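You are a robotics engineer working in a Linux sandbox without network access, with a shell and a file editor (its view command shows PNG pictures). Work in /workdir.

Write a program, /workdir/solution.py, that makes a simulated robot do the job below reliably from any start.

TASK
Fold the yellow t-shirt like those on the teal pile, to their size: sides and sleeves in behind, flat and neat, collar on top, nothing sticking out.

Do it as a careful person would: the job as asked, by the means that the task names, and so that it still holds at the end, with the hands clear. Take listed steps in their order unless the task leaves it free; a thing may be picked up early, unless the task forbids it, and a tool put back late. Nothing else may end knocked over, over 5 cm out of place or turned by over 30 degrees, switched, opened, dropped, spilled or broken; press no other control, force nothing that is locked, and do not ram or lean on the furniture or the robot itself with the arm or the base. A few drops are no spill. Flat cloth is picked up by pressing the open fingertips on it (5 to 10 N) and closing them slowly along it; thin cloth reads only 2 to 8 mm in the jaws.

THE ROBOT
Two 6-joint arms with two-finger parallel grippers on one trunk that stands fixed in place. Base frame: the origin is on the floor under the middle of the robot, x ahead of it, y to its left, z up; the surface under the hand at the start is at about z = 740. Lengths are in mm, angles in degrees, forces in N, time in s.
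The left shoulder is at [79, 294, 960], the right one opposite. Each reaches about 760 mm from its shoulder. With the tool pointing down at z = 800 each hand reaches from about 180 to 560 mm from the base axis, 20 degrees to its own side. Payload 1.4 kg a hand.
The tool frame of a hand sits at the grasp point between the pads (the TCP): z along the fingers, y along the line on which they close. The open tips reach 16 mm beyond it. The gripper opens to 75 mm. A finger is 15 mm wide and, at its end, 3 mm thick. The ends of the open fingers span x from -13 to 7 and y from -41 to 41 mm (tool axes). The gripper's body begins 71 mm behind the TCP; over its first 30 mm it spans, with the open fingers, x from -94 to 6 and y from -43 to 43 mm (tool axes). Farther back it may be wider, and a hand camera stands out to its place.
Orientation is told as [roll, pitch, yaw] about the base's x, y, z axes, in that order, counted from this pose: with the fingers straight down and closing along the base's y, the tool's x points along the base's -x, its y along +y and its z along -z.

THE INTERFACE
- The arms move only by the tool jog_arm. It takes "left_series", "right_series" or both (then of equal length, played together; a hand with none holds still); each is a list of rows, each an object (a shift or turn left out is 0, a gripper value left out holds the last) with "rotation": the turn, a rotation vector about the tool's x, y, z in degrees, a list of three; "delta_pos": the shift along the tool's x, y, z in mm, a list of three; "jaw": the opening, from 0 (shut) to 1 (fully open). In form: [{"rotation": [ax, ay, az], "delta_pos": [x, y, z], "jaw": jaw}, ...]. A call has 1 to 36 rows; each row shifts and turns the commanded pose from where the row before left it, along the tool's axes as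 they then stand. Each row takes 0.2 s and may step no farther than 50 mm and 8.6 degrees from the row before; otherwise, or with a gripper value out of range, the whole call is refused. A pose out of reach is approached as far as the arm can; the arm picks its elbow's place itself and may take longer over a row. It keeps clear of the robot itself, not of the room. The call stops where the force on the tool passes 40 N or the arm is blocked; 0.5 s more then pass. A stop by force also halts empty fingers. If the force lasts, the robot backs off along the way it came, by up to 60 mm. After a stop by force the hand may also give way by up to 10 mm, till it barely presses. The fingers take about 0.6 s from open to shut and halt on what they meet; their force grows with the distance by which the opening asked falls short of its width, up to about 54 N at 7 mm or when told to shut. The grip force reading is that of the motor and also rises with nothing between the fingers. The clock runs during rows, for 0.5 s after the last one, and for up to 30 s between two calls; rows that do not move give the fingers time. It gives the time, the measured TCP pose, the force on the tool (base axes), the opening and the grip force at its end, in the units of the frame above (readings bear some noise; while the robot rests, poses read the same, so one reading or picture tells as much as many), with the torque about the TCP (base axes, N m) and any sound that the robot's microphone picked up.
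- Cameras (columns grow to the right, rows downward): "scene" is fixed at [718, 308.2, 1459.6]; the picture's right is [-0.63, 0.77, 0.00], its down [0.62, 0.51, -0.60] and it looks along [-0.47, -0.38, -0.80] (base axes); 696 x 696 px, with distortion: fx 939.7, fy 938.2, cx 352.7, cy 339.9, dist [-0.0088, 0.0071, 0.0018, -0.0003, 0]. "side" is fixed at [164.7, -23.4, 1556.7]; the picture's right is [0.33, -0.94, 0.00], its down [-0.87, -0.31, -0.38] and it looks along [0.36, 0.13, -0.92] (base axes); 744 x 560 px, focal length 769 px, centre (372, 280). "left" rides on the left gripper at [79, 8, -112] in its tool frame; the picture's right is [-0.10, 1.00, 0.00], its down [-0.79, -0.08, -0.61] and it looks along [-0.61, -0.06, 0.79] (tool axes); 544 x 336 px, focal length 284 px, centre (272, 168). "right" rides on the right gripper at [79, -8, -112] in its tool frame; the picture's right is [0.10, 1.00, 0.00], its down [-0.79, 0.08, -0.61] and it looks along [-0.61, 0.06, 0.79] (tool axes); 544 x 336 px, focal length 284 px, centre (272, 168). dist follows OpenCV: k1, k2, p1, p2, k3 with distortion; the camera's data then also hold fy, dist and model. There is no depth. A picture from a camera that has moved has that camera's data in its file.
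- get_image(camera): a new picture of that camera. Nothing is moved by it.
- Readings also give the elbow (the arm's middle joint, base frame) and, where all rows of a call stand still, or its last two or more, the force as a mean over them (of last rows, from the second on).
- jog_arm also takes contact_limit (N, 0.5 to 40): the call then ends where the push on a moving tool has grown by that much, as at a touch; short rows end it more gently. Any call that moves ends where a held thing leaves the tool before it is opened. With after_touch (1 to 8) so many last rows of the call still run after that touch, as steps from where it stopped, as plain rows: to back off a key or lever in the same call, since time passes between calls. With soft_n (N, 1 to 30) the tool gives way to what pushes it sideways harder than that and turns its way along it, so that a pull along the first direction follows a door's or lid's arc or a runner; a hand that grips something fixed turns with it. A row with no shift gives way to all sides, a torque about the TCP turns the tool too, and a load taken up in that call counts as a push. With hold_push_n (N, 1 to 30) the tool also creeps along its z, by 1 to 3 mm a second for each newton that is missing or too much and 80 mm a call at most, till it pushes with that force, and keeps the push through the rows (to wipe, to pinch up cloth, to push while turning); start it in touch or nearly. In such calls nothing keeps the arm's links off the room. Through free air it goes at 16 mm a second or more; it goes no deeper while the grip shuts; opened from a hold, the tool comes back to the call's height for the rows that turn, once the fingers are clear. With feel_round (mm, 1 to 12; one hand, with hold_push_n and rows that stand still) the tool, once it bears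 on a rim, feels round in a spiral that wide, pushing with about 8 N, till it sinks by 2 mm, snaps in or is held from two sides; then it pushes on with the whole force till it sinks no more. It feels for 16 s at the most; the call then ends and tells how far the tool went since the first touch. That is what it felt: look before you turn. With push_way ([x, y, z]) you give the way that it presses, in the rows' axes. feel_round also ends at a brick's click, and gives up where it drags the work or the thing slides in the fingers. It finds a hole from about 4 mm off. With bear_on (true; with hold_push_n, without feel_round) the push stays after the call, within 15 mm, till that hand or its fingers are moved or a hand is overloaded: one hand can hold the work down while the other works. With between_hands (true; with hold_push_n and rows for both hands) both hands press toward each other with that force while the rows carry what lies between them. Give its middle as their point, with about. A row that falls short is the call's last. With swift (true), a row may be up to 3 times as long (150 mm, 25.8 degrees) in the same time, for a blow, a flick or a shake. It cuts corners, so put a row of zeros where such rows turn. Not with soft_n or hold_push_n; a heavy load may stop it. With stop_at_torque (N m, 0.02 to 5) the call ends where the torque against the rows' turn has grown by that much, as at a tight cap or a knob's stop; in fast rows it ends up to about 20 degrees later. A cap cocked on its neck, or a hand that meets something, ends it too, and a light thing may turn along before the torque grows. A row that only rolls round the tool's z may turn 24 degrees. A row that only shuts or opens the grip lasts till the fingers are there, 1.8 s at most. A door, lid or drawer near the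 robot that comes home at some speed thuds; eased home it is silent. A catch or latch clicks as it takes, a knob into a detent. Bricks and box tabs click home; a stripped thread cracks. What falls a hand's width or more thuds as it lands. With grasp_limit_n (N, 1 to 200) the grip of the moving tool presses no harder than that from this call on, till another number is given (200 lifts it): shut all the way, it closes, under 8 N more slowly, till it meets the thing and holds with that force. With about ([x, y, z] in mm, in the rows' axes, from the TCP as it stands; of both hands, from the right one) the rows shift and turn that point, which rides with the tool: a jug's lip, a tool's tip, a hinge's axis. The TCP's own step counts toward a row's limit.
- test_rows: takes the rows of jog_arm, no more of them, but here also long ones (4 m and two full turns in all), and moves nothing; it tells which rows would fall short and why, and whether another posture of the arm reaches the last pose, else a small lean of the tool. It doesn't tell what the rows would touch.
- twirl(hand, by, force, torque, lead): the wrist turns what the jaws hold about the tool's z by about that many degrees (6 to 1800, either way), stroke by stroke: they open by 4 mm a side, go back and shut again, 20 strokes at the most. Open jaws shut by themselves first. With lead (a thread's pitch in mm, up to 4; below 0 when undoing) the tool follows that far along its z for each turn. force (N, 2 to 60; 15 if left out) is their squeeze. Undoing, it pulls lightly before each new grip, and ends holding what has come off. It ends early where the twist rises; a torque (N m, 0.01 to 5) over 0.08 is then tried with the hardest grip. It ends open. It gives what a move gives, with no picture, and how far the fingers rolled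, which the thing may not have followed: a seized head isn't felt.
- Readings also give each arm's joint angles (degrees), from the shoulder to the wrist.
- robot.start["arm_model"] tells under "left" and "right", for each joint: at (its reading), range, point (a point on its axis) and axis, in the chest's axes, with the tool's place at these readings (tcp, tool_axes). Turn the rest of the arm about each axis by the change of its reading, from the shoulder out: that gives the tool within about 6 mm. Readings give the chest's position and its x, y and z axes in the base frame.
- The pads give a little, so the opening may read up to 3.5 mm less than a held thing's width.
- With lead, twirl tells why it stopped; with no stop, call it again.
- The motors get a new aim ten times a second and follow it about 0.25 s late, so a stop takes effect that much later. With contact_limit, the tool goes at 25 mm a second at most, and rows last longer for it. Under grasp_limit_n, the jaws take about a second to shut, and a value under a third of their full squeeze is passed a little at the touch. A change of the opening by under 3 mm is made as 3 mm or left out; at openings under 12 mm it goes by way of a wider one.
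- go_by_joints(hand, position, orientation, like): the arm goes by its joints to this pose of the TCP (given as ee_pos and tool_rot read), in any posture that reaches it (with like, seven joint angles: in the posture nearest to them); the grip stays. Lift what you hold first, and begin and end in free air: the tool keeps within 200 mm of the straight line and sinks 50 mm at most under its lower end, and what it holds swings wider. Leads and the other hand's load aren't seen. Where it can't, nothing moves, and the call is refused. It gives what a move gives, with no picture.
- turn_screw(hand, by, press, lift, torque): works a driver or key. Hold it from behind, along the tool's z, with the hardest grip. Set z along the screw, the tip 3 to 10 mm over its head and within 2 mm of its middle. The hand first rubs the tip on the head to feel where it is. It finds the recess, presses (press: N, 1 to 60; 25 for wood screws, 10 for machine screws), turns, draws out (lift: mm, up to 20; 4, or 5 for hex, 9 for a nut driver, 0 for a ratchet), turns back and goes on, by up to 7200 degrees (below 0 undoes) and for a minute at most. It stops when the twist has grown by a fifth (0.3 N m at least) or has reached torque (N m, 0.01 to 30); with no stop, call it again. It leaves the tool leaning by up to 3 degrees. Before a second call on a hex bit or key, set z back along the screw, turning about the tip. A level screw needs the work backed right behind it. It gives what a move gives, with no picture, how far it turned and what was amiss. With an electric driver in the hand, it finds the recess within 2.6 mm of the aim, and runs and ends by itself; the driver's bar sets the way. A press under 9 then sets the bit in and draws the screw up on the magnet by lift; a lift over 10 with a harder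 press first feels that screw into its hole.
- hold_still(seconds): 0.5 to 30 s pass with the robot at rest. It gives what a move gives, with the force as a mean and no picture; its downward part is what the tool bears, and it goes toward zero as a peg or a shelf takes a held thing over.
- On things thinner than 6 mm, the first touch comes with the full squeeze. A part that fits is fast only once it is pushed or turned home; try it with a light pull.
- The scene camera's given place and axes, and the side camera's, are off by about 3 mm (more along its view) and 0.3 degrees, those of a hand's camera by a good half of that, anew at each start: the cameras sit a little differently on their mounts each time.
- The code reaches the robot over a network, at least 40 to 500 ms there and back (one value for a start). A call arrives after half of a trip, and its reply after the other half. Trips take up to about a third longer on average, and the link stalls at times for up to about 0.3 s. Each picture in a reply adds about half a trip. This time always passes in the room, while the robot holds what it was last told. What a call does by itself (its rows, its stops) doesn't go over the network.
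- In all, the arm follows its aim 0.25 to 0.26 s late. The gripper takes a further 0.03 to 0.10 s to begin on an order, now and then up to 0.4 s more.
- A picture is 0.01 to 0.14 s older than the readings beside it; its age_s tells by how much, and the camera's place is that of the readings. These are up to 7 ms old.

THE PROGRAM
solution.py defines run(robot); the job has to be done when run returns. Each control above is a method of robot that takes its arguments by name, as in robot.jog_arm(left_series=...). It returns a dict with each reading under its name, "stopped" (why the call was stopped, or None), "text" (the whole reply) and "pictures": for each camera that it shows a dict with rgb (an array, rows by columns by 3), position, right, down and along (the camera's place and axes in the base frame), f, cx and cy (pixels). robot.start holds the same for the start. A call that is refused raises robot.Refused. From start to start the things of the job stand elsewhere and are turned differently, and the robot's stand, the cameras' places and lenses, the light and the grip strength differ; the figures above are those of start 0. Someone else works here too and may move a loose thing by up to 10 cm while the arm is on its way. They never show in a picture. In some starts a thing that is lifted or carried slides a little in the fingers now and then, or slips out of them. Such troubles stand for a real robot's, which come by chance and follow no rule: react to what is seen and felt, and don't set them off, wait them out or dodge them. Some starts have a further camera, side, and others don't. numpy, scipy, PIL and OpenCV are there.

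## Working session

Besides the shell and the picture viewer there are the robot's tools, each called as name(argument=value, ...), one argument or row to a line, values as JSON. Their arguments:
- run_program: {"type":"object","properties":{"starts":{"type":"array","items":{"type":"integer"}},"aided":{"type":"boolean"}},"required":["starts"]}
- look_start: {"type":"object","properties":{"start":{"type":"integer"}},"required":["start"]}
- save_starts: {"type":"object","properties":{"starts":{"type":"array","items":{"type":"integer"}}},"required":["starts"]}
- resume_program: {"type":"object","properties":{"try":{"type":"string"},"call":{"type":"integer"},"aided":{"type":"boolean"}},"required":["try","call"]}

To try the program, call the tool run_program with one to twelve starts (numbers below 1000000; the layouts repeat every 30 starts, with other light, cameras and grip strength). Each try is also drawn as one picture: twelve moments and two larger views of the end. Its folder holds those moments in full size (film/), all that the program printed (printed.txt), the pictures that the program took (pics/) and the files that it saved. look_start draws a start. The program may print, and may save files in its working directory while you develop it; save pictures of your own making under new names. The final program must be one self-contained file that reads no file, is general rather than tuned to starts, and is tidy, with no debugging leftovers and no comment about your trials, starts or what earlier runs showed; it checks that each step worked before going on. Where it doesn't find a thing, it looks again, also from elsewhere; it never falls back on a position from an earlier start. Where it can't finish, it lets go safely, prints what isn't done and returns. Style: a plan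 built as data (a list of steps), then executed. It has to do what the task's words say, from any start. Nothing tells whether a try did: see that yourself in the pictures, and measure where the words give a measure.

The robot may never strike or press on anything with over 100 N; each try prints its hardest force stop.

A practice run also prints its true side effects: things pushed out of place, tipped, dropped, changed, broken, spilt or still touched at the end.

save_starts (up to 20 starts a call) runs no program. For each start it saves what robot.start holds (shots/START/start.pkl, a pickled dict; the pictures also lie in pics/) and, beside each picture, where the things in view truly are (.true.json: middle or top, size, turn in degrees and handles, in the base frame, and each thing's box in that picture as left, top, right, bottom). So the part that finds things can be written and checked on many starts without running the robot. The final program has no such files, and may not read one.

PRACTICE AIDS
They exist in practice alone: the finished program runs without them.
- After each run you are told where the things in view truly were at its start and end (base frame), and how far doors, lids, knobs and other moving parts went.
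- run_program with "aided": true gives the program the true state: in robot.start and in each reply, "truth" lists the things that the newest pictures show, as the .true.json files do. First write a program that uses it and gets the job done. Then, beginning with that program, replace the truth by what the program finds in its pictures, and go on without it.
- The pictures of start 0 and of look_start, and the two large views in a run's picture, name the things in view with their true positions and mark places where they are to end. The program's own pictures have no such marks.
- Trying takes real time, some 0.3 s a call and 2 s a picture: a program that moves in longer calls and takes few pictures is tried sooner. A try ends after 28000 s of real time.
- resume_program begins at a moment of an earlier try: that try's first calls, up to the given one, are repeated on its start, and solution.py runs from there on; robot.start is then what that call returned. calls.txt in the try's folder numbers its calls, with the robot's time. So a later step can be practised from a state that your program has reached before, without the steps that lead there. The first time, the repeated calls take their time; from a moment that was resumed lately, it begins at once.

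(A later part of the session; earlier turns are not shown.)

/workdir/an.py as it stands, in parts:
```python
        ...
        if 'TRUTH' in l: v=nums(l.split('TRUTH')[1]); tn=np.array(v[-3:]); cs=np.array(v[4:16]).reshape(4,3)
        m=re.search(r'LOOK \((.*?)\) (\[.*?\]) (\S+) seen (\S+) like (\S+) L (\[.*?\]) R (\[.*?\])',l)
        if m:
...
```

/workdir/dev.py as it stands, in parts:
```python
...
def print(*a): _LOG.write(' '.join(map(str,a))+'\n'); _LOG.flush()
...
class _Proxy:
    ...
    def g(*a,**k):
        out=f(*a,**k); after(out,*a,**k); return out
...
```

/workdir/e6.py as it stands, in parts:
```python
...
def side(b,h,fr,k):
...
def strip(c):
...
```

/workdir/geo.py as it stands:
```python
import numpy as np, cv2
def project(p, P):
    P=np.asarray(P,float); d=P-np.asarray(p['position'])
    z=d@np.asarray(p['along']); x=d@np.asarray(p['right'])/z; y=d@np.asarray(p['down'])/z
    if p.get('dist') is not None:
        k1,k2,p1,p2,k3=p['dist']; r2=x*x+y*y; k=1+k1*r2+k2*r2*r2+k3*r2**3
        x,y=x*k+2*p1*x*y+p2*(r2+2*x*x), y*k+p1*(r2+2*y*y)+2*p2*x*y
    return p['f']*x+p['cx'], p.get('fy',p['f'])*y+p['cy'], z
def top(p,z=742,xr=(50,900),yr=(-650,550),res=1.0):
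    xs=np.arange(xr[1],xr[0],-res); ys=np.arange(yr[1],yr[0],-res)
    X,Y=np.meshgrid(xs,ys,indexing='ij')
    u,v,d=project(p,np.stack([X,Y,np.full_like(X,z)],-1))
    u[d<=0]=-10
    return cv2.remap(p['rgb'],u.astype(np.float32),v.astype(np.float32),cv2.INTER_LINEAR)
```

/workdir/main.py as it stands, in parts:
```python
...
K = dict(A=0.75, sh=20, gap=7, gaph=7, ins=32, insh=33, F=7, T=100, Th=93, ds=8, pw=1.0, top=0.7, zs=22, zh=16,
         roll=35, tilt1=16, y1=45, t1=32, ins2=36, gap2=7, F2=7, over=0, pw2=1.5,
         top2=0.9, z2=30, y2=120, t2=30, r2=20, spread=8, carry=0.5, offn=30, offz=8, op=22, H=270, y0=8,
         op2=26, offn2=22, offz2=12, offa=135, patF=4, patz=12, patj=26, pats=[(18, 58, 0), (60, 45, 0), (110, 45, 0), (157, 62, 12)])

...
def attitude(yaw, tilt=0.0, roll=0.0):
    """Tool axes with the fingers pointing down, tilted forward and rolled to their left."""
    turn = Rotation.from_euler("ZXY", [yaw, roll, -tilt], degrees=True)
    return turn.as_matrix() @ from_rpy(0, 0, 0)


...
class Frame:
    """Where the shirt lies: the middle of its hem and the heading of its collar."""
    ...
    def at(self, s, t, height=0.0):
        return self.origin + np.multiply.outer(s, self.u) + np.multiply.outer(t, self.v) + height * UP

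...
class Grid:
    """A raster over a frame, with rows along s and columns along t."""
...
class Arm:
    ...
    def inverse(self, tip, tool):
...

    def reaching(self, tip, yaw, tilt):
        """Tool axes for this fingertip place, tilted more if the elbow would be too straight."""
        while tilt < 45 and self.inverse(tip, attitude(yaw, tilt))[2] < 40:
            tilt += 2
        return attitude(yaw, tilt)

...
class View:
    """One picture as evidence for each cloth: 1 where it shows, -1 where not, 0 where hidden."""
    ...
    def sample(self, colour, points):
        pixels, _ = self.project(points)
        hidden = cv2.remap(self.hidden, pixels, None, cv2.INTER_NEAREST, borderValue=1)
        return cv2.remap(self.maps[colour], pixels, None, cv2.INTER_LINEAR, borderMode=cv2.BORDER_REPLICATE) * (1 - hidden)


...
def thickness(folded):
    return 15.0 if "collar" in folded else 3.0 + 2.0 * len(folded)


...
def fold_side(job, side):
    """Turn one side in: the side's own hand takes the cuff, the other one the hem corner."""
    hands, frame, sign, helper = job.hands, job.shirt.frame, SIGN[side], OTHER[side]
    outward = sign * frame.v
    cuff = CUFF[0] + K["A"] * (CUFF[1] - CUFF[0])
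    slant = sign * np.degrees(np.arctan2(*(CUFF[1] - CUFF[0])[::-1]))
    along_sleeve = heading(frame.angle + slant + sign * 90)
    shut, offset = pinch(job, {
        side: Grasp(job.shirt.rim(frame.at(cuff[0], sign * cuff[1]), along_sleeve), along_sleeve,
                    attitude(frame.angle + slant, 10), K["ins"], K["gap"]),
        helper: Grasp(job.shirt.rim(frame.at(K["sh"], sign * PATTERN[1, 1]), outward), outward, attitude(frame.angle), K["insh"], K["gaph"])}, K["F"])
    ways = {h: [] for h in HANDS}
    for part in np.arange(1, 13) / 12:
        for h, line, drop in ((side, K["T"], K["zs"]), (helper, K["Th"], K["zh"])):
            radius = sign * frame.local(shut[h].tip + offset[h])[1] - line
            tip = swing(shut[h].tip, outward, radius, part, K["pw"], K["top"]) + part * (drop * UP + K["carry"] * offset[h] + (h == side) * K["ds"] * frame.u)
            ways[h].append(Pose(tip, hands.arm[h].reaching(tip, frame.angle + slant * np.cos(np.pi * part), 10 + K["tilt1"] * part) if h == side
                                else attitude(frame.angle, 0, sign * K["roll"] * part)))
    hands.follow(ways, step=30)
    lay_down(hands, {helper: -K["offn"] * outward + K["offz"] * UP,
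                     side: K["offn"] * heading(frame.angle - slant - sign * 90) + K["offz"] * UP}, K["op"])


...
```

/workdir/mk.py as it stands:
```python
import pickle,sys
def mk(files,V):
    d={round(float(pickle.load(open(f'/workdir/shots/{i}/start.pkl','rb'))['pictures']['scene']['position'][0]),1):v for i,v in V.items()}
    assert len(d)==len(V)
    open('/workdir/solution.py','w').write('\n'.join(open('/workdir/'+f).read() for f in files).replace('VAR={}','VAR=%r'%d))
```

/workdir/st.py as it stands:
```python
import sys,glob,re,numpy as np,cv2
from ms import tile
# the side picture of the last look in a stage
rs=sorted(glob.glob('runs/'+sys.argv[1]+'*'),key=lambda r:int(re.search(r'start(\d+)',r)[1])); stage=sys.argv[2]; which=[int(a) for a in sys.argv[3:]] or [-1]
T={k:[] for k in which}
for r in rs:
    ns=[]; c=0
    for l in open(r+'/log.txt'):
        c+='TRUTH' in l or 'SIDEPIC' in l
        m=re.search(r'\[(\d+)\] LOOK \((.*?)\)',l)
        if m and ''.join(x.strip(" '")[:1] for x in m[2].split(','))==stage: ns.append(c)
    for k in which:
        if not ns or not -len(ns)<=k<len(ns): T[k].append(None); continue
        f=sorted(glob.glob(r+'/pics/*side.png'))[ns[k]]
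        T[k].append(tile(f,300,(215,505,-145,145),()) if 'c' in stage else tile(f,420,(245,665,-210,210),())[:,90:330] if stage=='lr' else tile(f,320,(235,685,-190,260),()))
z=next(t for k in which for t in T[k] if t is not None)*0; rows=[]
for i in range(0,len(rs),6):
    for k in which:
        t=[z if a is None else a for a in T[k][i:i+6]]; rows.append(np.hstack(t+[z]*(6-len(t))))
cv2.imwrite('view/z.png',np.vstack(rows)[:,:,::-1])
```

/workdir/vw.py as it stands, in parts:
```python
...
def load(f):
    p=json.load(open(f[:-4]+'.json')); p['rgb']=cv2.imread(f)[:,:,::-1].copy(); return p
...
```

run_program(
  starts=[17,39,13,4,6,18,16,27,25,23,5,14],
  aided=true,
)

```text
start 17: the program ran to its end; ended at 144 s after 85 calls; force stops 0; side effects: none; picture: runs/023_start17/film.png
truly, at the start (base frame, mm): yellow t-shirt middle [505.0, 2.0, 742.0], its own corners (two of the hem, then the upper outer ends) [[335.0, -188.0, 742.0], [273.0, 107.0, 742.0], [556.0, 248.0, 743.0], [651.0, -202.0, 743.0]], the middle of its top edge [681.0, 39.0, 742.0], 100% lying open; folded teal t-shirt middle [395.0, -397.0, 770.0], turned -92.0 degrees; folded teal t-shirt middle [401.0, -393.0, 750.0], turned -95.0 degrees
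truly, at the end (base frame, mm): yellow t-shirt middle [345.0, 10.0, 753.0], its own corners (two of the hem, then the upper outer ends) [[257.0, -20.0, 750.0], [271.0, 46.0, 751.0], [318.0, 30.0, 754.0], [330.0, 0.0, 748.0]], the middle of its top edge [252.0, 18.0, 743.0], 29% lying open; folded teal t-shirt middle [395.0, -397.0, 770.0], turned -92.0 degrees; glazed lid middle [414.0, 495.0, 758.0], turned 0.0 degrees; folded teal t-shirt middle [401.0, -393.0, 750.0], turned -95.0 degrees; short divider middle [414.0, 675.0, 770.0], turned 0.0 degrees; divider rack middle [414.0, 675.0, 753.0], turned -90.0 degrees; short divider middle [414.0, 707.0, 770.0], turned 0.0 degrees

start 39: the program ran to its end; ended at 149 s after 79 calls; force stops 0; side effects: none; picture: runs/023_start39/film.png
truly, at the start (base frame, mm): yellow t-shirt middle [395.0, 121.0, 742.0], its own corners (two of the hem, then the upper outer ends) [[187.0, -26.0, 742.0], [193.0, 275.0, 742.0], [500.0, 349.0, 743.0], [492.0, -111.0, 743.0]], the middle of its top edge [575.0, 118.0, 742.0], 100% lying open; folded teal t-shirt middle [312.0, -290.0, 770.0], turned -84.0 degrees; folded teal t-shirt middle [318.0, -282.0, 750.0], turned -87.0 degrees; glazed lid middle [364.0, 645.0, 758.0], turned 0.0 degrees
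truly, at the end (base frame, mm): yellow t-shirt middle [365.0, 10.0, 753.0], its own corners (two of the hem, then the upper outer ends) [[278.0, -23.0, 751.0], [285.0, 35.0, 753.0], [365.0, 32.0, 756.0], [364.0, -6.0, 745.0]], the middle of its top edge [270.0, 16.0, 743.0], 30% lying open; folded teal t-shirt middle [312.0, -290.0, 770.0], turned -84.0 degrees; folded teal t-shirt middle [318.0, -282.0, 750.0], turned -87.0 degrees; glazed lid middle [364.0, 645.0, 758.0], turned 0.0 degrees; short divider middle [364.0, 825.0, 770.0], turned 0.0 degrees; divider rack middle [364.0, 825.0, 753.0], turned -90.0 degrees; short divider middle [364.0, 857.0, 770.0], turned 0.0 degrees

start 13: the program ran to its end; ended at 147 s after 79 calls; force stops 0; side effects: none; picture: runs/023_start13/film.png
truly, at the start (base frame, mm): yellow t-shirt middle [494.0, 53.0, 742.0], its own corners (two of the hem, then the upper outer ends) [[296.0, -106.0, 742.0], [282.0, 194.0, 742.0], [584.0, 288.0, 743.0], [605.0, -172.0, 743.0]], the middle of its top edge [674.0, 62.0, 742.0], 100% lying open; folded teal t-shirt middle [360.0, -417.0, 770.0], turned -93.0 degrees; folded teal t-shirt middle [365.0, -412.0, 750.0], turned -95.0 degrees
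truly, at the end (base frame, mm): yellow t-shirt middle [355.0, 10.0, 752.0], its own corners (two of the hem, then the upper outer ends) [[256.0, -33.0, 757.0], [257.0, 47.0, 753.0], [334.0, 27.0, 745.0], [367.0, -35.0, 751.0]], the middle of its top edge [265.0, 4.0, 752.0], 31% lying open; folded teal t-shirt middle [360.0, -417.0, 770.0], turned -93.0 degrees; folded teal t-shirt middle [365.0, -412.0, 750.0], turned -95.0 degrees; glazed lid middle [414.0, 545.0, 758.0], turned 0.0 degrees; short divider middle [414.0, 725.0, 770.0], turned 0.0 degrees; divider rack middle [414.0, 725.0, 753.0], turned -90.0 degrees; short divider middle [414.0, 757.0, 770.0], turned 0.0 degrees

start 4: the program ran to its end; ended at 145 s after 87 calls; force stops 0; side effects: none; picture: runs/023_start4/film.png
truly, at the start (base frame, mm): yellow t-shirt middle [465.0, 48.0, 742.0], its own corners (two of the hem, then the upper outer ends) [[239.0, -68.0, 742.0], [286.0, 229.0, 742.0], [601.0, 260.0, 743.0], [528.0, -195.0, 743.0]], the middle of its top edge [643.0, 20.0, 742.0], 100% lying open; folded teal t-shirt middle [443.0, -389.0, 770.0], turned -97.0 degrees; folded teal t-shirt middle [448.0, -384.0, 750.0], turned -99.0 degrees; glazed lid middle [414.0, 545.0, 758.0], turned 0.0 degrees
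truly, at the end (base frame, mm): yellow t-shirt middle [352.0, 14.0, 752.0], its own corners (two of the hem, then the upper outer ends) [[265.0, -25.0, 750.0], [266.0, 42.0, 751.0], [338.0, 20.0, 745.0], [361.0, -1.0, 746.0]], the middle of its top edge [259.0, 13.0, 748.0], 30% lying open; glazed lid middle [414.0, 545.0, 758.0], turned 0.0 degrees; folded teal t-shirt middle [443.0, -389.0, 770.0], turned -97.0 degrees; folded teal t-shirt middle [448.0, -384.0, 750.0], turned -99.0 degrees; short divider middle [414.0, 725.0, 770.0], turned 0.0 degrees; divider rack middle [414.0, 725.0, 753.0], turned -90.0 degrees; short divider middle [414.0, 757.0, 770.0], turned 0.0 degrees

start 6: the program ran to its end; ended at 143 s after 87 calls; force stops 0; side effects: none; picture: runs/023_start6/film.png
truly, at the start (base frame, mm): yellow t-shirt middle [494.0, 130.0, 742.0], its own corners (two of the hem, then the upper outer ends) [[294.0, -27.0, 742.0], [284.0, 274.0, 742.0], [587.0, 364.0, 743.0], [602.0, -97.0, 743.0]], the middle of its top edge [674.0, 136.0, 742.0], 100% lying open; folded teal t-shirt middle [409.0, -300.0, 770.0], turned -93.0 degrees; folded teal t-shirt middle [415.0, -296.0, 750.0], turned -95.0 degrees
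truly, at the end (base frame, mm): yellow t-shirt middle [351.0, 7.0, 752.0], its own corners (two of the hem, then the upper outer ends) [[259.0, -38.0, 758.0], [262.0, 38.0, 751.0], [341.0, 9.0, 745.0], [356.0, -11.0, 745.0]], the middle of its top edge [257.0, 14.0, 748.0], 29% lying open; folded teal t-shirt middle [409.0, -300.0, 770.0], turned -93.0 degrees; folded teal t-shirt middle [415.0, -296.0, 750.0], turned -95.0 degrees; glazed lid middle [464.0, 645.0, 758.0], turned 0.0 degrees; short divider middle [464.0, 825.0, 770.0], turned 0.0 degrees; divider rack middle [464.0, 825.0, 753.0], turned -90.0 degrees

start 18: the program ran to its end; ended at 125 s after 83 calls; force stops 0; side effects: none; picture: runs/023_start18/film.png
truly, at the start (base frame, mm): yellow t-shirt middle [466.0, -55.0, 742.0], its own corners (two of the hem, then the upper outer ends) [[280.0, -229.0, 742.0], [244.0, 70.0, 742.0], [539.0, 185.0, 743.0], [593.0, -272.0, 743.0]], the middle of its top edge [645.0, -34.0, 742.0], 100% lying open; folded teal t-shirt middle [428.0, -516.0, 770.0], turned -89.0 degrees; folded teal t-shirt middle [434.0, -511.0, 750.0], turned -92.0 degrees
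truly, at the end (base frame, mm): yellow t-shirt middle [349.0, 1.0, 753.0], its own corners (two of the hem, then the upper outer ends) [[264.0, -42.0, 751.0], [265.0, 43.0, 753.0], [321.0, 30.0, 745.0], [325.0, -38.0, 754.0]], the middle of its top edge [254.0, -3.0, 746.0], 29% lying open; folded teal t-shirt middle [428.0, -516.0, 770.0], turned -89.0 degrees; glazed lid middle [414.0, 445.0, 758.0], turned 0.0 degrees; folded teal t-shirt middle [434.0, -511.0, 750.0], turned -92.0 degrees

start 16: the program ran to its end; ended at 159 s after 98 calls; force stops 0; side effects: none; picture: runs/023_start16/film.png
truly, at the start (base frame, mm): yellow t-shirt middle [525.0, 110.0, 742.0], its own corners (two of the hem, then the upper outer ends) [[329.0, -52.0, 742.0], [311.0, 249.0, 742.0], [612.0, 346.0, 743.0], [639.0, -113.0, 743.0]], the middle of its top edge [705.0, 121.0, 742.0], 100% lying open; folded teal t-shirt middle [537.0, -263.0, 770.0], turned -93.0 degrees; folded teal t-shirt middle [542.0, -258.0, 750.0], turned -95.0 degrees
truly, at the end (base frame, mm): yellow t-shirt middle [350.0, -8.0, 752.0], its own corners (two of the hem, then the upper outer ends) [[262.0, -36.0, 752.0], [273.0, 27.0, 750.0], [352.0, 25.0, 751.0], [353.0, -38.0, 753.0]], the middle of its top edge [256.0, -15.0, 747.0], 30% lying open; glazed lid middle [464.0, 645.0, 758.0], turned 0.0 degrees; folded teal t-shirt middle [537.0, -263.0, 770.0], turned -93.0 degrees; folded teal t-shirt middle [542.0, -258.0, 750.0], turned -95.0 degrees; short divider middle [464.0, 825.0, 770.0], turned 0.0 degrees; divider rack middle [464.0, 825.0, 753.0], turned -90.0 degrees

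start 27: the program ran to its end; ended at 145 s after 87 calls; force stops 0; side effects: none; picture: runs/023_start27/film.png
truly, at the start (base frame, mm): yellow t-shirt middle [451.0, 85.0, 742.0], its own corners (two of the hem, then the upper outer ends) [[233.0, -47.0, 742.0], [260.0, 253.0, 742.0], [572.0, 305.0, 743.0], [531.0, -154.0, 743.0]], the middle of its top edge [630.0, 69.0, 742.0], 100% lying open; folded teal t-shirt middle [459.0, -367.0, 770.0], turned -89.0 degrees; folded teal t-shirt middle [465.0, -362.0, 750.0], turned -92.0 degrees; glazed lid middle [414.0, 595.0, 758.0], turned 0.0 degrees
truly, at the end (base frame, mm): yellow t-shirt middle [355.0, -3.0, 752.0], its own corners (two of the hem, then the upper outer ends) [[271.0, -36.0, 754.0], [272.0, 52.0, 749.0], [344.0, 19.0, 745.0], [322.0, -26.0, 745.0]], the middle of its top edge [260.0, 5.0, 748.0], 30% lying open; folded teal t-shirt middle [459.0, -367.0, 770.0], turned -89.0 degrees; folded teal t-shirt middle [465.0, -362.0, 750.0], turned -92.0 degrees

start 25: the program ran to its end; ended at 123 s after 75 calls; force stops 0; side effects: none; picture: runs/023_start25/film.png
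truly, at the start (base frame, mm): yellow t-shirt middle [410.0, -4.0, 742.0], its own corners (two of the hem, then the upper outer ends) [[182.0, -117.0, 742.0], [234.0, 180.0, 742.0], [549.0, 205.0, 743.0], [469.0, -248.0, 743.0]], the middle of its top edge [587.0, -35.0, 742.0], 100% lying open; folded teal t-shirt middle [364.0, -428.0, 770.0], turned -73.0 degrees; folded teal t-shirt middle [368.0, -418.0, 750.0], turned -75.0 degrees
truly, at the end (base frame, mm): yellow t-shirt middle [350.0, -1.0, 752.0], its own corners (two of the hem, then the upper outer ends) [[262.0, -55.0, 750.0], [265.0, 40.0, 749.0], [331.0, 34.0, 750.0], [337.0, -45.0, 748.0]], the middle of its top edge [253.0, 6.0, 748.0], 31% lying open; folded teal t-shirt middle [364.0, -428.0, 770.0], turned -73.0 degrees; folded teal t-shirt middle [368.0, -418.0, 750.0], turned -75.0 degrees; glazed lid middle [364.0, 495.0, 758.0], turned 0.0 degrees

start 23: the program ran to its end; ended at 138 s after 81 calls; force stops 0; side effects: none; picture: runs/023_start23/film.png
truly, at the start (base frame, mm): yellow t-shirt middle [454.0, -43.0, 742.0], its own corners (two of the hem, then the upper outer ends) [[248.0, -192.0, 742.0], [250.0, 109.0, 742.0], [556.0, 186.0, 743.0], [553.0, -274.0, 743.0]], the middle of its top edge [634.0, -44.0, 742.0], 100% lying open; folded teal t-shirt middle [365.0, -473.0, 770.0], turned -104.0 degrees; folded teal t-shirt middle [369.0, -470.0, 750.0], turned -106.0 degrees; glazed lid middle [414.0, 445.0, 758.0], turned 0.0 degrees
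truly, at the end (base frame, mm): yellow t-shirt middle [351.0, -3.0, 752.0], its own corners (two of the hem, then the upper outer ends) [[272.0, -37.0, 749.0], [264.0, 39.0, 755.0], [306.0, 5.0, 745.0], [344.0, -37.0, 756.0]], the middle of its top edge [256.0, -9.0, 747.0], 32% lying open; folded teal t-shirt middle [365.0, -473.0, 770.0], turned -104.0 degrees; folded teal t-shirt middle [369.0, -470.0, 750.0], turned -106.0 degrees; glazed lid middle [414.0, 445.0, 758.0], turned 0.0 degrees

start 5: the program ran to its end; ended at 122 s after 83 calls; force stops 0; side effects: none; picture: runs/023_start5/film.png
truly, at the start (base frame, mm): yellow t-shirt middle [453.0, -45.0, 742.0], its own corners (two of the hem, then the upper outer ends) [[255.0, -205.0, 742.0], [241.0, 96.0, 742.0], [543.0, 190.0, 743.0], [565.0, -270.0, 743.0]], the middle of its top edge [633.0, -36.0, 742.0], 100% lying open; folded teal t-shirt middle [414.0, -486.0, 770.0], turned -65.0 degrees; folded teal t-shirt middle [416.0, -476.0, 750.0], turned -68.0 degrees
truly, at the end (base frame, mm): yellow t-shirt middle [352.0, -6.0, 752.0], its own corners (two of the hem, then the upper outer ends) [[286.0, -40.0, 754.0], [275.0, 27.0, 750.0], [328.0, 20.0, 756.0], [318.0, -41.0, 757.0]], the middle of its top edge [250.0, 2.0, 742.0], 34% lying open; folded teal t-shirt middle [414.0, -486.0, 770.0], turned -65.0 degrees; folded teal t-shirt middle [416.0, -476.0, 750.0], turned -68.0 degrees; glazed lid middle [414.0, 445.0, 758.0], turned 0.0 degrees

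start 14: the program ran to its end; ended at 137 s after 75 calls; force stops 0; side effects: none; picture: runs/023_start14/film.png
truly, at the start (base frame, mm): yellow t-shirt middle [430.0, 53.0, 742.0], its own corners (two of the hem, then the upper outer ends) [[211.0, -78.0, 742.0], [240.0, 222.0, 742.0], [552.0, 272.0, 743.0], [508.0, -186.0, 743.0]], the middle of its top edge [609.0, 35.0, 742.0], 100% lying open; folded teal t-shirt middle [324.0, -381.0, 770.0], turned -103.0 degrees; folded teal t-shirt middle [328.0, -377.0, 750.0], turned -105.0 degrees
truly, at the end (base frame, mm): yellow t-shirt middle [347.0, 13.0, 752.0], its own corners (two of the hem, then the upper outer ends) [[265.0, -8.0, 753.0], [268.0, 67.0, 749.0], [328.0, 22.0, 753.0], [335.0, -21.0, 749.0]], the middle of its top edge [256.0, 4.0, 749.0], 33% lying open; folded teal t-shirt middle [324.0, -381.0, 770.0], turned -103.0 degrees; folded teal t-shirt middle [328.0, -377.0, 750.0], turned -105.0 degrees
```

```bash
cd /workdir && cat > tops.py <<'E'
import sys,glob,re
for r in sorted(glob.glob('runs/'+sys.argv[1]+'*'),key=lambda r:int(re.search(r'start(\d+)',r)[1])):
    on=False; out=[]; pre=''
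    for l in open(r+'/log.txt'):
        if l.startswith('VAR'): v=l.strip()[4:].replace(' ','').replace("'",'')
        if 'TRUTH' in l:
            top=l.split()[3][:-2]
            if on: out.append(top)
        if 'LOOK' in l and 'collar' in l: on=True; out.append('('+top+' '+l.split('rect ')[1].strip().replace('.0','')+')')
        elif 'LOOK' in l and "'left', 'right'" in l: pre='lr '+top+' '+l.split('rect ')[1].strip().replace('.0','')
        if '!!' in l or 'Not done' in l: out.append(l.strip()[:60])
    print(re.search(r'start(\d+)',r)[1],v[:int(sys.argv[2]) if len(sys.argv)>2 else 30],pre,' '.join(out))
E
python3 tops.py 023; python3 st.py 023 lrc 0 1
```

```text
4 {tops:1,pats:[(18,65,0),(18,28 lr 763 [176, 401] (784 [192, 193]) 784 782 782 780 780 777 776 771 771 (771 [205, 197])
5 {tops:1,pats:[(157,62,12),(115 lr 766 [389, 187] (781 [202, 199]) 781 777 776 774 773 772 772 772 (772 [210, 202])
6 {tops:1,pats:[(157,62,12),(115 lr 765 [387, 171] (787 [185, 187]) 787 782 780 776 773 774 773 773 (773 [193, 193])
13 {tops:1,patF:7,pats:[(20,50,0) lr 776 [393, 178] (801 [204, 190]) 801 794 788 780 781 781 (781 [214, 188])
14 {tops:1,patF:7,pats:[(20,50,0) lr 763 [187, 391] (787 [211, 194]) 787 784 783 781 776 776 (776 [220, 197])
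16 {tops:1,pats:[(18,65,0),(18,28 lr 769 [389, 173] (782 [194, 189]) 782 780 779 778 777 775 774 770 770 (770 [203, 195])
17 {tops:1,pats:[(18,65,0),(18,28 lr 765 [391, 168] (788 [188, 185]) 788 788 788 788 788 786 786 776 776 (776 [197, 194])
18 {tops:1,patF:7,pats:[(20,50,0) lr 767 [392, 177] (788 [188, 196]) 788 786 786 781 777 777 (777 [197, 195])
23 {tops:1,pats:[(18,65,0),(18,28 lr 769 [186, 387] (787 [190, 201]) 787 782 781 780 777 777 775 773 773 (773 [212, 195])
25 {tops:1,patF:7,pats:[(20,50,0) lr 773 [179, 388] (785 [198, 192]) 785 784 784 785 774 774 (774 [206, 195])
27 {tops:1,pats:[(157,62,12),(115 lr 771 [179, 389] (779 [194, 192]) 779 777 777 774 772 772 772 772 (772 [196, 195])
39 {tops:1,pats:[(157,62,12),(115 lr 763 [178, 390] (789 [194, 190]) 789 786 785 780 777 776 776 776 (776 [197, 196])
```

View /workdir/view/z.png

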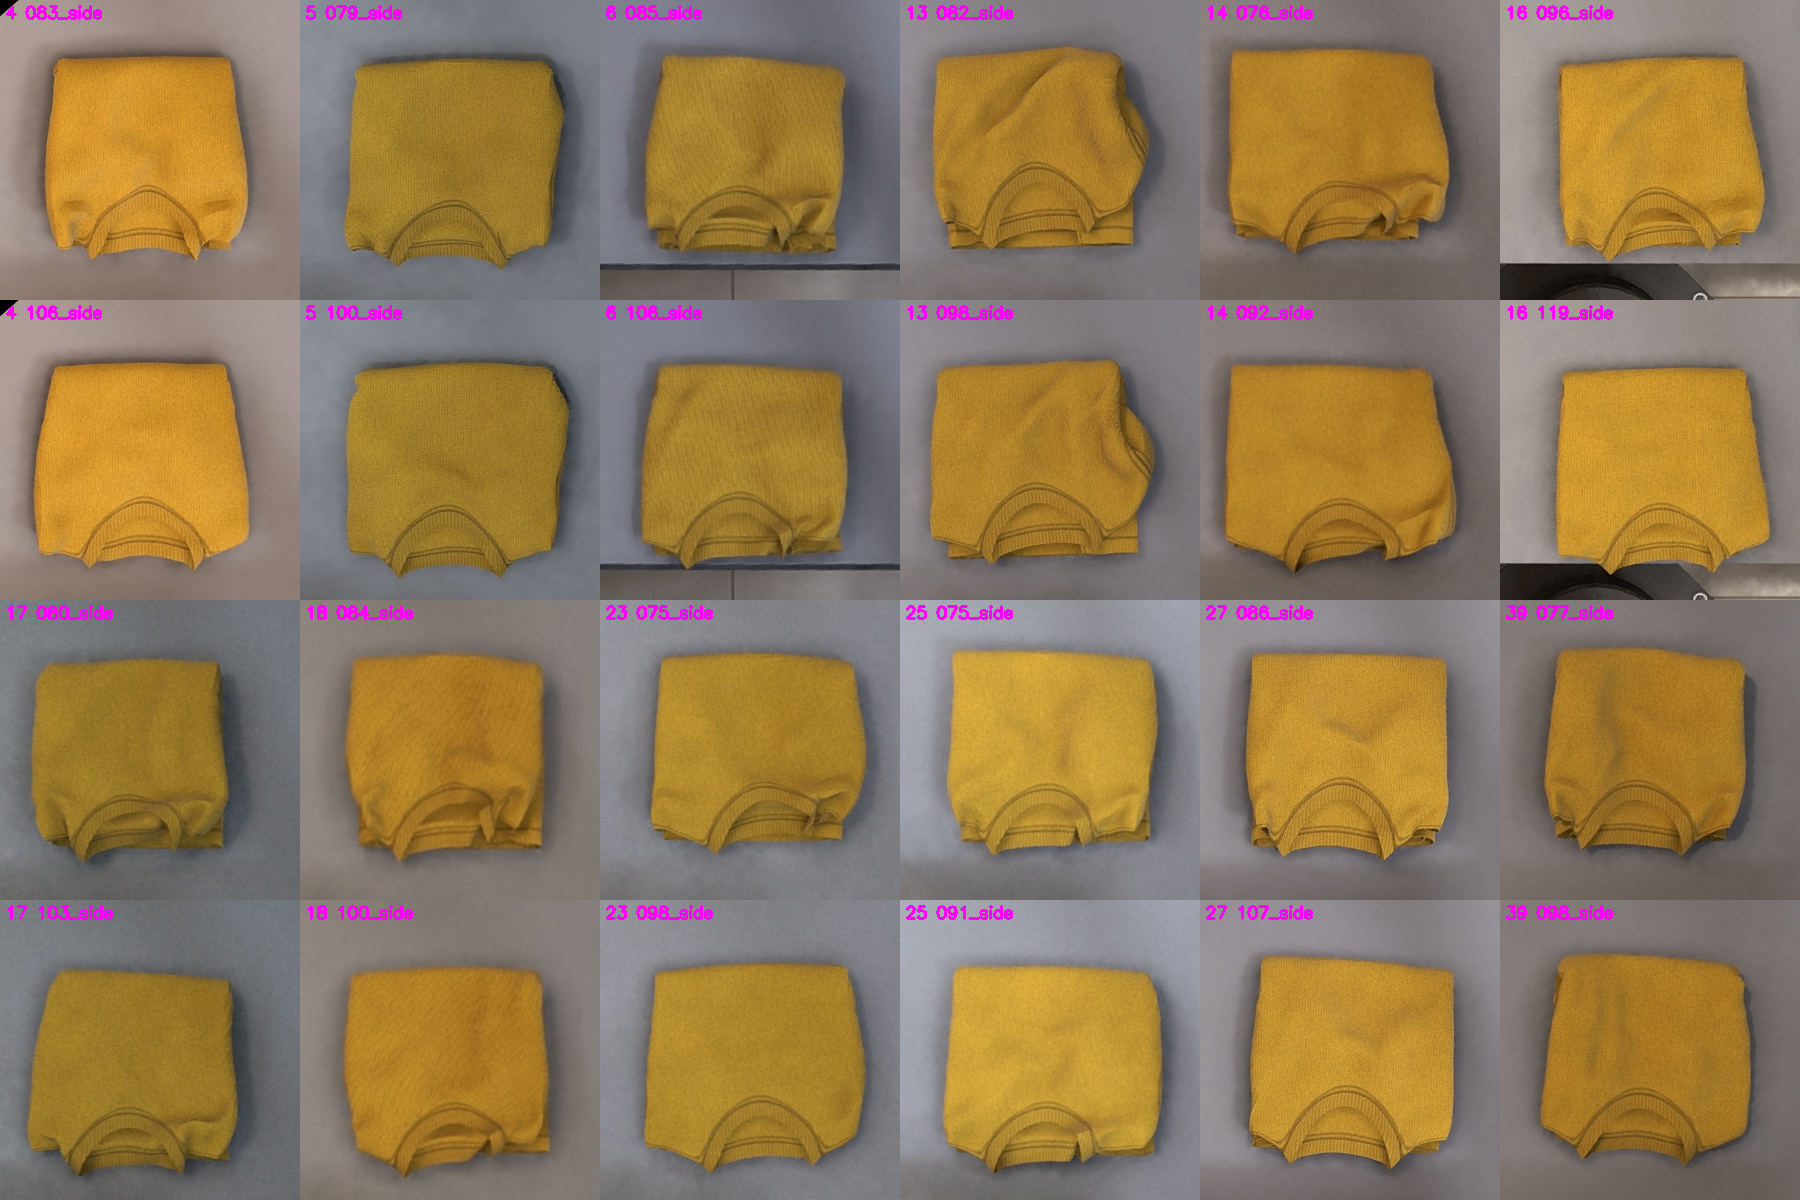

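```bash
cd /workdir && for r in runs/0*; do if [ -f $r/log.txt ] && grep -q "top2\|pw2\|st2" <(head -1 $r/log.txt); then echo "$r $(head -1 $r/log.txt | tr -d " '" | cut -c1-150) $(grep LOOK $r/log.txt | grep -m1 collar | sed 's/.*L \[/L[/' | tr -d ' ')"; fi; done | cut -c6-; for r in 012 014 016 017 018 019; do f=$(ls -d runs/${r}_* | head -1); echo $r $(grep -o "pw2=[0-9.]*\|top2=[0-9.]*" $f/solution.py | head -2 | tr '\n' ' '); done; python3 st.py 023 lr; ls runs/023_start13/film
```

```text
008_start102 {opening:36,inset:22,eat:8,A:0.6,ds:0,top:1.0,pw:1.7,zend:18,back:30,yaw:55,yaw1:45,tilt:30,tilt1:30,tin:14,op2:45,over:20,pw2:1.3,top2:0.9,zend2:30} 
008_start12 {opening:36,inset:22,eat:8,A:0.6,ds:0,top:0.92,pw:1.4,zend:18,back:35,yaw:30,yaw1:30,tilt:30,tilt1:30,tin:8,op2:45,over:20,pw2:1.3,top2:0.9,zend2:30} 
008_start132 {opening:36,inset:22,eat:8,A:0.6,ds:0,top:0.8,pw:1.4,zend:18,back:35,yaw:30,yaw1:30,tilt:30,tilt1:30,tin:8,op2:45,over:20,pw2:1.6,top2:0.9,zend2:30} 
008_start162 {opening:36,inset:22,eat:8,A:0.5,ds:10,top:0.92,pw:1.4,zend:18,back:35,yaw:30,yaw1:30,tilt:30,tilt1:30,tin:8,op2:45,over:20,pw2:1.1,top2:0.9,zend2:30} 
008_start192 {opening:36,inset:22,eat:8,A:0.6,ds:-10,top:0.92,pw:1.4,zend:18,back:35,yaw:30,yaw1:30,tilt:30,tilt1:30,tin:8,op2:45,over:20,pw2:1.5,top2:0.7,zend2:30 
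008_start222 {opening:36,inset:22,eat:8,A:0.9,ds:8,top:0.92,pw:1.4,zend:18,back:35,yaw:30,yaw1:30,tilt:30,tilt1:42,tin:8,op2:45,over:20,pw2:1.3,top2:0.9,zend2:30} 
008_start42 {opening:36,inset:22,eat:8,A:0.6,ds:15,top:0.92,pw:1.4,zend:18,back:35,yaw:45,yaw1:45,tilt:30,tilt1:30,tin:8,op2:45,over:20,pw2:1.3,top2:0.9,zend2:30} 
008_start72 {opening:36,inset:22,eat:8,A:0.75,ds:0,top:0.92,pw:1.4,zend:18,back:35,yaw:15,yaw1:30,tilt:30,tilt1:30,tin:8,op2:45,over:20,pw2:1.3,top2:0.9,zend2:30} 
012_start102 {H:255,A:0.6,ins:16,sh:18,T:94,Th:94,pw:1.5,top:0.9,zs:30,zh:12,ds:0,roll:25,tin:0,y1:60,t1:35,op2:40,ins2:28,F2:7,over:20,pw2:1.5,top2:0.9,z2:18,y2:1 
012_start12 {H:255,A:0.6,ins:16,sh:18,T:94,Th:94,pw:1.5,top:0.9,zs:22,zh:12,ds:0,roll:25,tin:0,y1:45,t1:32,op2:40,ins2:28,F2:7,over:20,pw2:1.5,top2:0.9,z2:18,y2:1 
012_start132 {H:255,A:0.6,ins:16,sh:18,T:94,Th:94,pw:1.5,top:0.9,zs:22,zh:12,ds:0,roll:10,tin:0,y1:45,t1:32,op2:48,ins2:36,F2:7,over:20,pw2:1.5,top2:0.9,z2:18,y2:1 
012_start162 {H:255,A:0.6,ins:16,sh:18,T:94,Th:94,pw:1.2,top:0.9,zs:22,zh:12,ds:0,roll:25,tin:0,y1:45,t1:32,op2:40,ins2:28,F2:7,over:20,pw2:1.3,top2:0.75,z2:18,y2: 
012_start192 {H:255,A:0.6,ins:16,sh:18,T:94,Th:94,pw:1.5,top:0.9,zs:15,zh:12,ds:0,roll:25,tin:0,y1:45,t1:32,op2:40,ins2:28,F2:7,over:20,pw2:1.5,top2:0.9,z2:30,y2:1 
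012_start222 {H:255,A:0.75,ins:16,sh:18,T:94,Th:94,pw:1.5,top:0.9,zs:22,zh:12,ds:0,roll:25,tin:6,y1:60,t1:35,op2:48,ins2:36,F2:7,over:20,pw2:1.5,top2:0.9,z2:18,y2: 
012_start42 {H:255,A:0.6,ins:16,sh:18,T:94,Th:94,pw:1.5,top:0.9,zs:22,zh:12,ds:0,roll:25,tin:0,y1:45,t1:32,op2:40,ins2:28,F2:7,over:20,pw2:1.5,top2:0.9,z2:18,y2:1 
012_start72 {H:255,A:0.6,ins:16,sh:18,T:94,Th:94,pw:1.5,top:0.8,zs:22,zh:12,ds:0,roll:25,tin:0,y1:45,t1:32,op2:40,ins2:28,F2:7,over:20,pw2:1.5,top2:0.9,z2:18,y2:1 
017_start102 VAR{pw2:1.1,top2:0.7,A:0.55} L[88,89,98,87]R[87,91,93,93]s1196rect[192.0,197.0]
012 pw2=1.5 top2=0.9
014 pw2=1.5 top2=0.9
016 pw2=1.5 top2=0.9
017 pw2=1.5 top2=0.9
018 pw2=1.5 top2=0.9
019 pw2=1.5 top2=0.9
00_0s.png
01_10s.png
02_25s.png
03_36s.png
04_48s.png
05_59s.png
06_85s.png
07_91s.png
08_108s.png
09_117s.png
10_146s.png
11_147s.png
```

View /workdir/view/z.png

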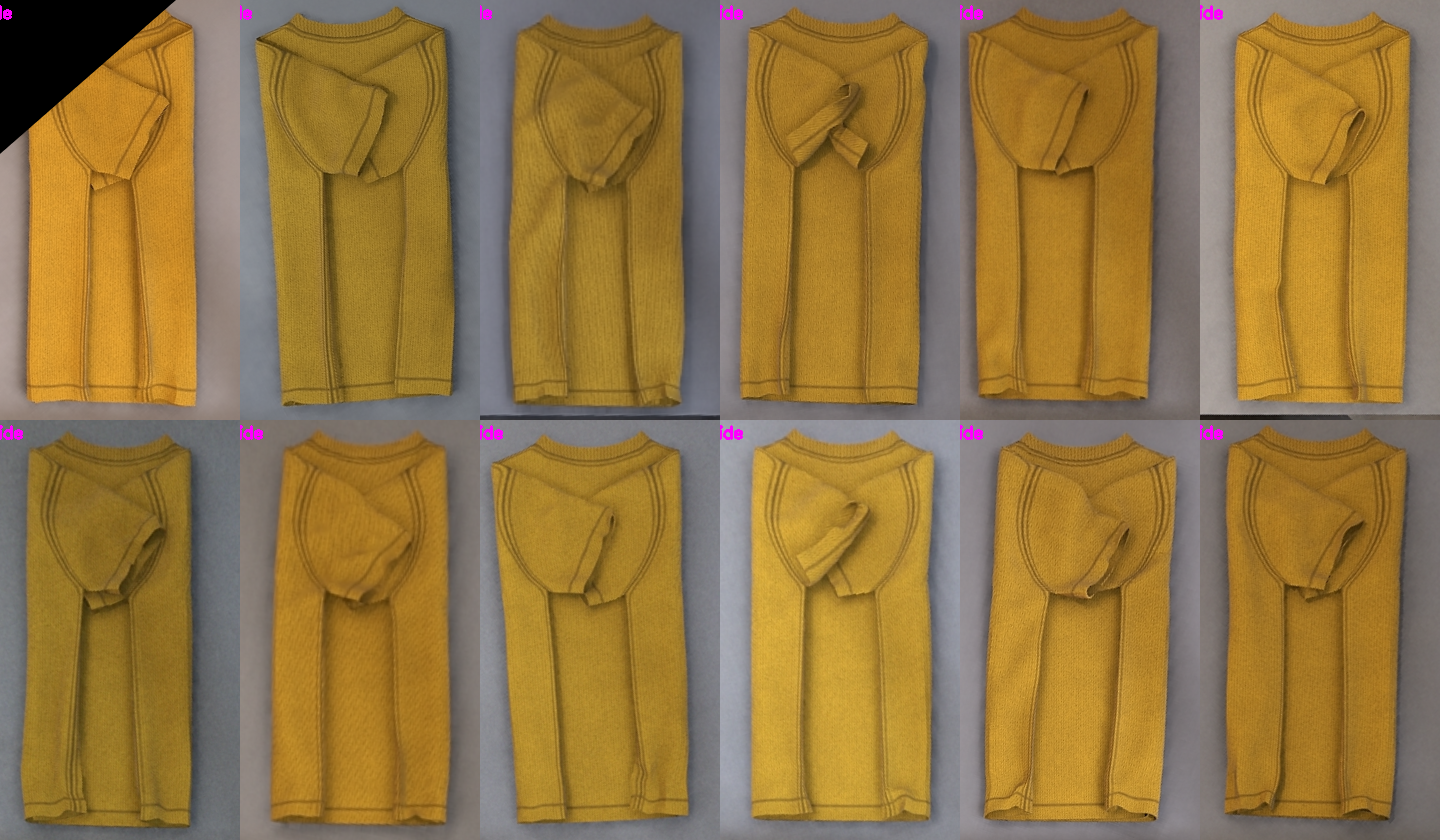

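```bash
cd /workdir && cat > wd.py <<'E'
import sys,glob,re,os,pickle,numpy as np,cv2
import main
from main import *
from vw import load
def prof(f,stage,o,a):
    v=[View(load(f))]; fo=('left','right','collar') if 'c' in stage else ('left','right')
    fr=Frame(o,a); g=Grid(-40,430,150,1.0); m=np.uint8(v[0].sample('yellow',fr.at(g.s,g.t,thickness(fo)+(3 if 'c' in stage else 0)))>0)
    m=cv2.morphologyEx(m,cv2.MORPH_OPEN,np.ones((3,3))); n,lab=cv2.connectedComponents(m); m=lab==lab[140,150]
    w=m.sum(1); t=g.t[m]; s=g.s[m]
    return w,t.max()-t.min()+1,s.max()-s.min()+1,m.sum()
for run in sys.argv[1:]:
  R=[]
  for r in sorted(glob.glob('runs/'+run+'*'),key=lambda r:int(re.search(r'start(\d+)',r)[1])):
    c=0; L=[]; tops=[]
    for l in open(r+'/log.txt'):
        if l.startswith('VAR'): v=l.strip()[4:].replace(' ','').replace("'",'')
        c+='TRUTH' in l or 'SIDEPIC' in l
        if 'TRUTH' in l: top=int(float(l.split()[3]))
        m=re.search(r'LOOK \((.*?)\) (\[.*?\]) (\S+)',l)
        if m: L.append((''.join(x.strip(" '")[:1] for x in m[1].split(',')),c,eval(m[2]),float(m[3]),top if 'top' in dir() else 0))
    fs=sorted(glob.glob(r+'/pics/*side.png')); a=[x for x in L if x[0]=='lr']; b=[x for x in L if x[0]=='lrc']
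    if not a or not b: print(r,'-'); continue
    P=[prof(fs[x[1]],x[0],x[2],x[3]) for x in (a[-1],b[0],b[-1])]
    w0=P[0][0][40+np.array([30,130,230,290,335])]; w1=P[1][0][40+np.array([25,70,110,150])]; w2=P[2][0][40+np.array([25,70,110,150])]
    print(f"{r[5:].replace('_start',' '):7} lr{w0} t{a[-1][4]-740} c{w1} {P[1][1]:.0f}x{P[1][2]:.0f} t{b[0][4]-740} p{w2} {P[2][1]:.0f}x{P[2][2]:.0f} t{b[-1][4]-740} d{P[1][0].max()-w0[2:].mean():.0f}",v[:60] if v!='None' and not os.environ.get('NOV') else '')
E
NOV=1 python3 wd.py 019 020 021 022 023 | awk '{print}' | cut -c1-140 > /tmp/w.txt; python3 - <<'E'
import re,numpy as np
rows={}
for l in open('/tmp/w.txt'):
    v=[int(x) for x in re.findall(r'-?\d+',l)]
    if len(v)>20: rows.setdefault(v[0],[]).append(v[2:])
for k,v in rows.items(): print(k,np.median(v,0).round().astype(int),np.std(v,0)[[10,11,12,17,18,19,-1]].round())
E
```

```text
19 [172 172 169 164 162  26 180 184 184 182 186 206  41 181 184 186 183 188
 208  33  24] [ 9.  5.  4. 10.  4.  3. 24.]
20 [170 172 168 165 165  28 178 181 184 181 186 195  45 176 181 184 183 189
 197  38  22] [ 7.  6.  3.  8.  6.  4. 22.]
21 [171 172 172 173 175  26 179 186 190 186 194 191  43 178 186 192 188 196
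 194  35  22] [5. 4. 1. 5. 3. 3. 8.]
22 [170 173 174 176 176  26 182 187 190 187 193 194  44 180 188 196 196 201
 199  36  19] [ 8.  4.  4.  9.  5.  4. 10.]
23 [170 176 174 176 176  26 180 188 192 184 194 193  47 181 191 198 198 204
 196  34  20] [ 8.  3.  5.  8.  3.  3. 11.]
```

```bash
cd /workdir && python3 - <<'E'
s=open('main.py').read()
s=s.replace('''    def reaching(self, tip, yaw, tilt):''','''    def reaching(self, tip, yaw, tilt, roll=0.0):''').replace('''self.inverse(tip, attitude(yaw, tilt))[2] < 40:
            tilt += 2
        return attitude(yaw, tilt)''','''self.inverse(tip, attitude(yaw, tilt, roll))[2] < 40:
            tilt += 2
        return attitude(yaw, tilt, roll)''')
s=s.replace('''10 + K["tilt1"] * part) if h == side''','''10 + K["tilt1"] * part, sign * K["rs"] * part) if h == side''')
s=s.replace("T=100,","T=96, rs=0,").replace("pats=[(18, 58, 0), (60, 45, 0), (110, 45, 0), (157, 62, 12)]","pats=[(157, 60, 8), (112, 32, 0), (70, 32, 0), (25, 45, 0)]")
open('main.py','w').write(s)
from mk import mk
b=dict(pw2=2.0,top2=0.45); c=dict(pw2=1.0,top2=0.6); d=dict(pw2=2.0,top2=0.3,spread=0); a=dict(spread=0)
r1=dict(rs=25); r2=dict(rs=40); r3=dict(rs=25,zs=17,offz=4)
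mk(['main.py','dev.py'],{17:{**a,**r1},39:{**b,**r1},13:{**c,**r1},4:{**d,**r1},15:{**a,**r2},18:{**b,**r2},28:{**c,**r2},27:{**d,**r2},25:{**a,**r3},23:{**b,**r3},5:{**c,**r3},14:{**d,**r3}})
E
python3 -c "import solution"; rm -f log.txt
```

```text
(no output)
```

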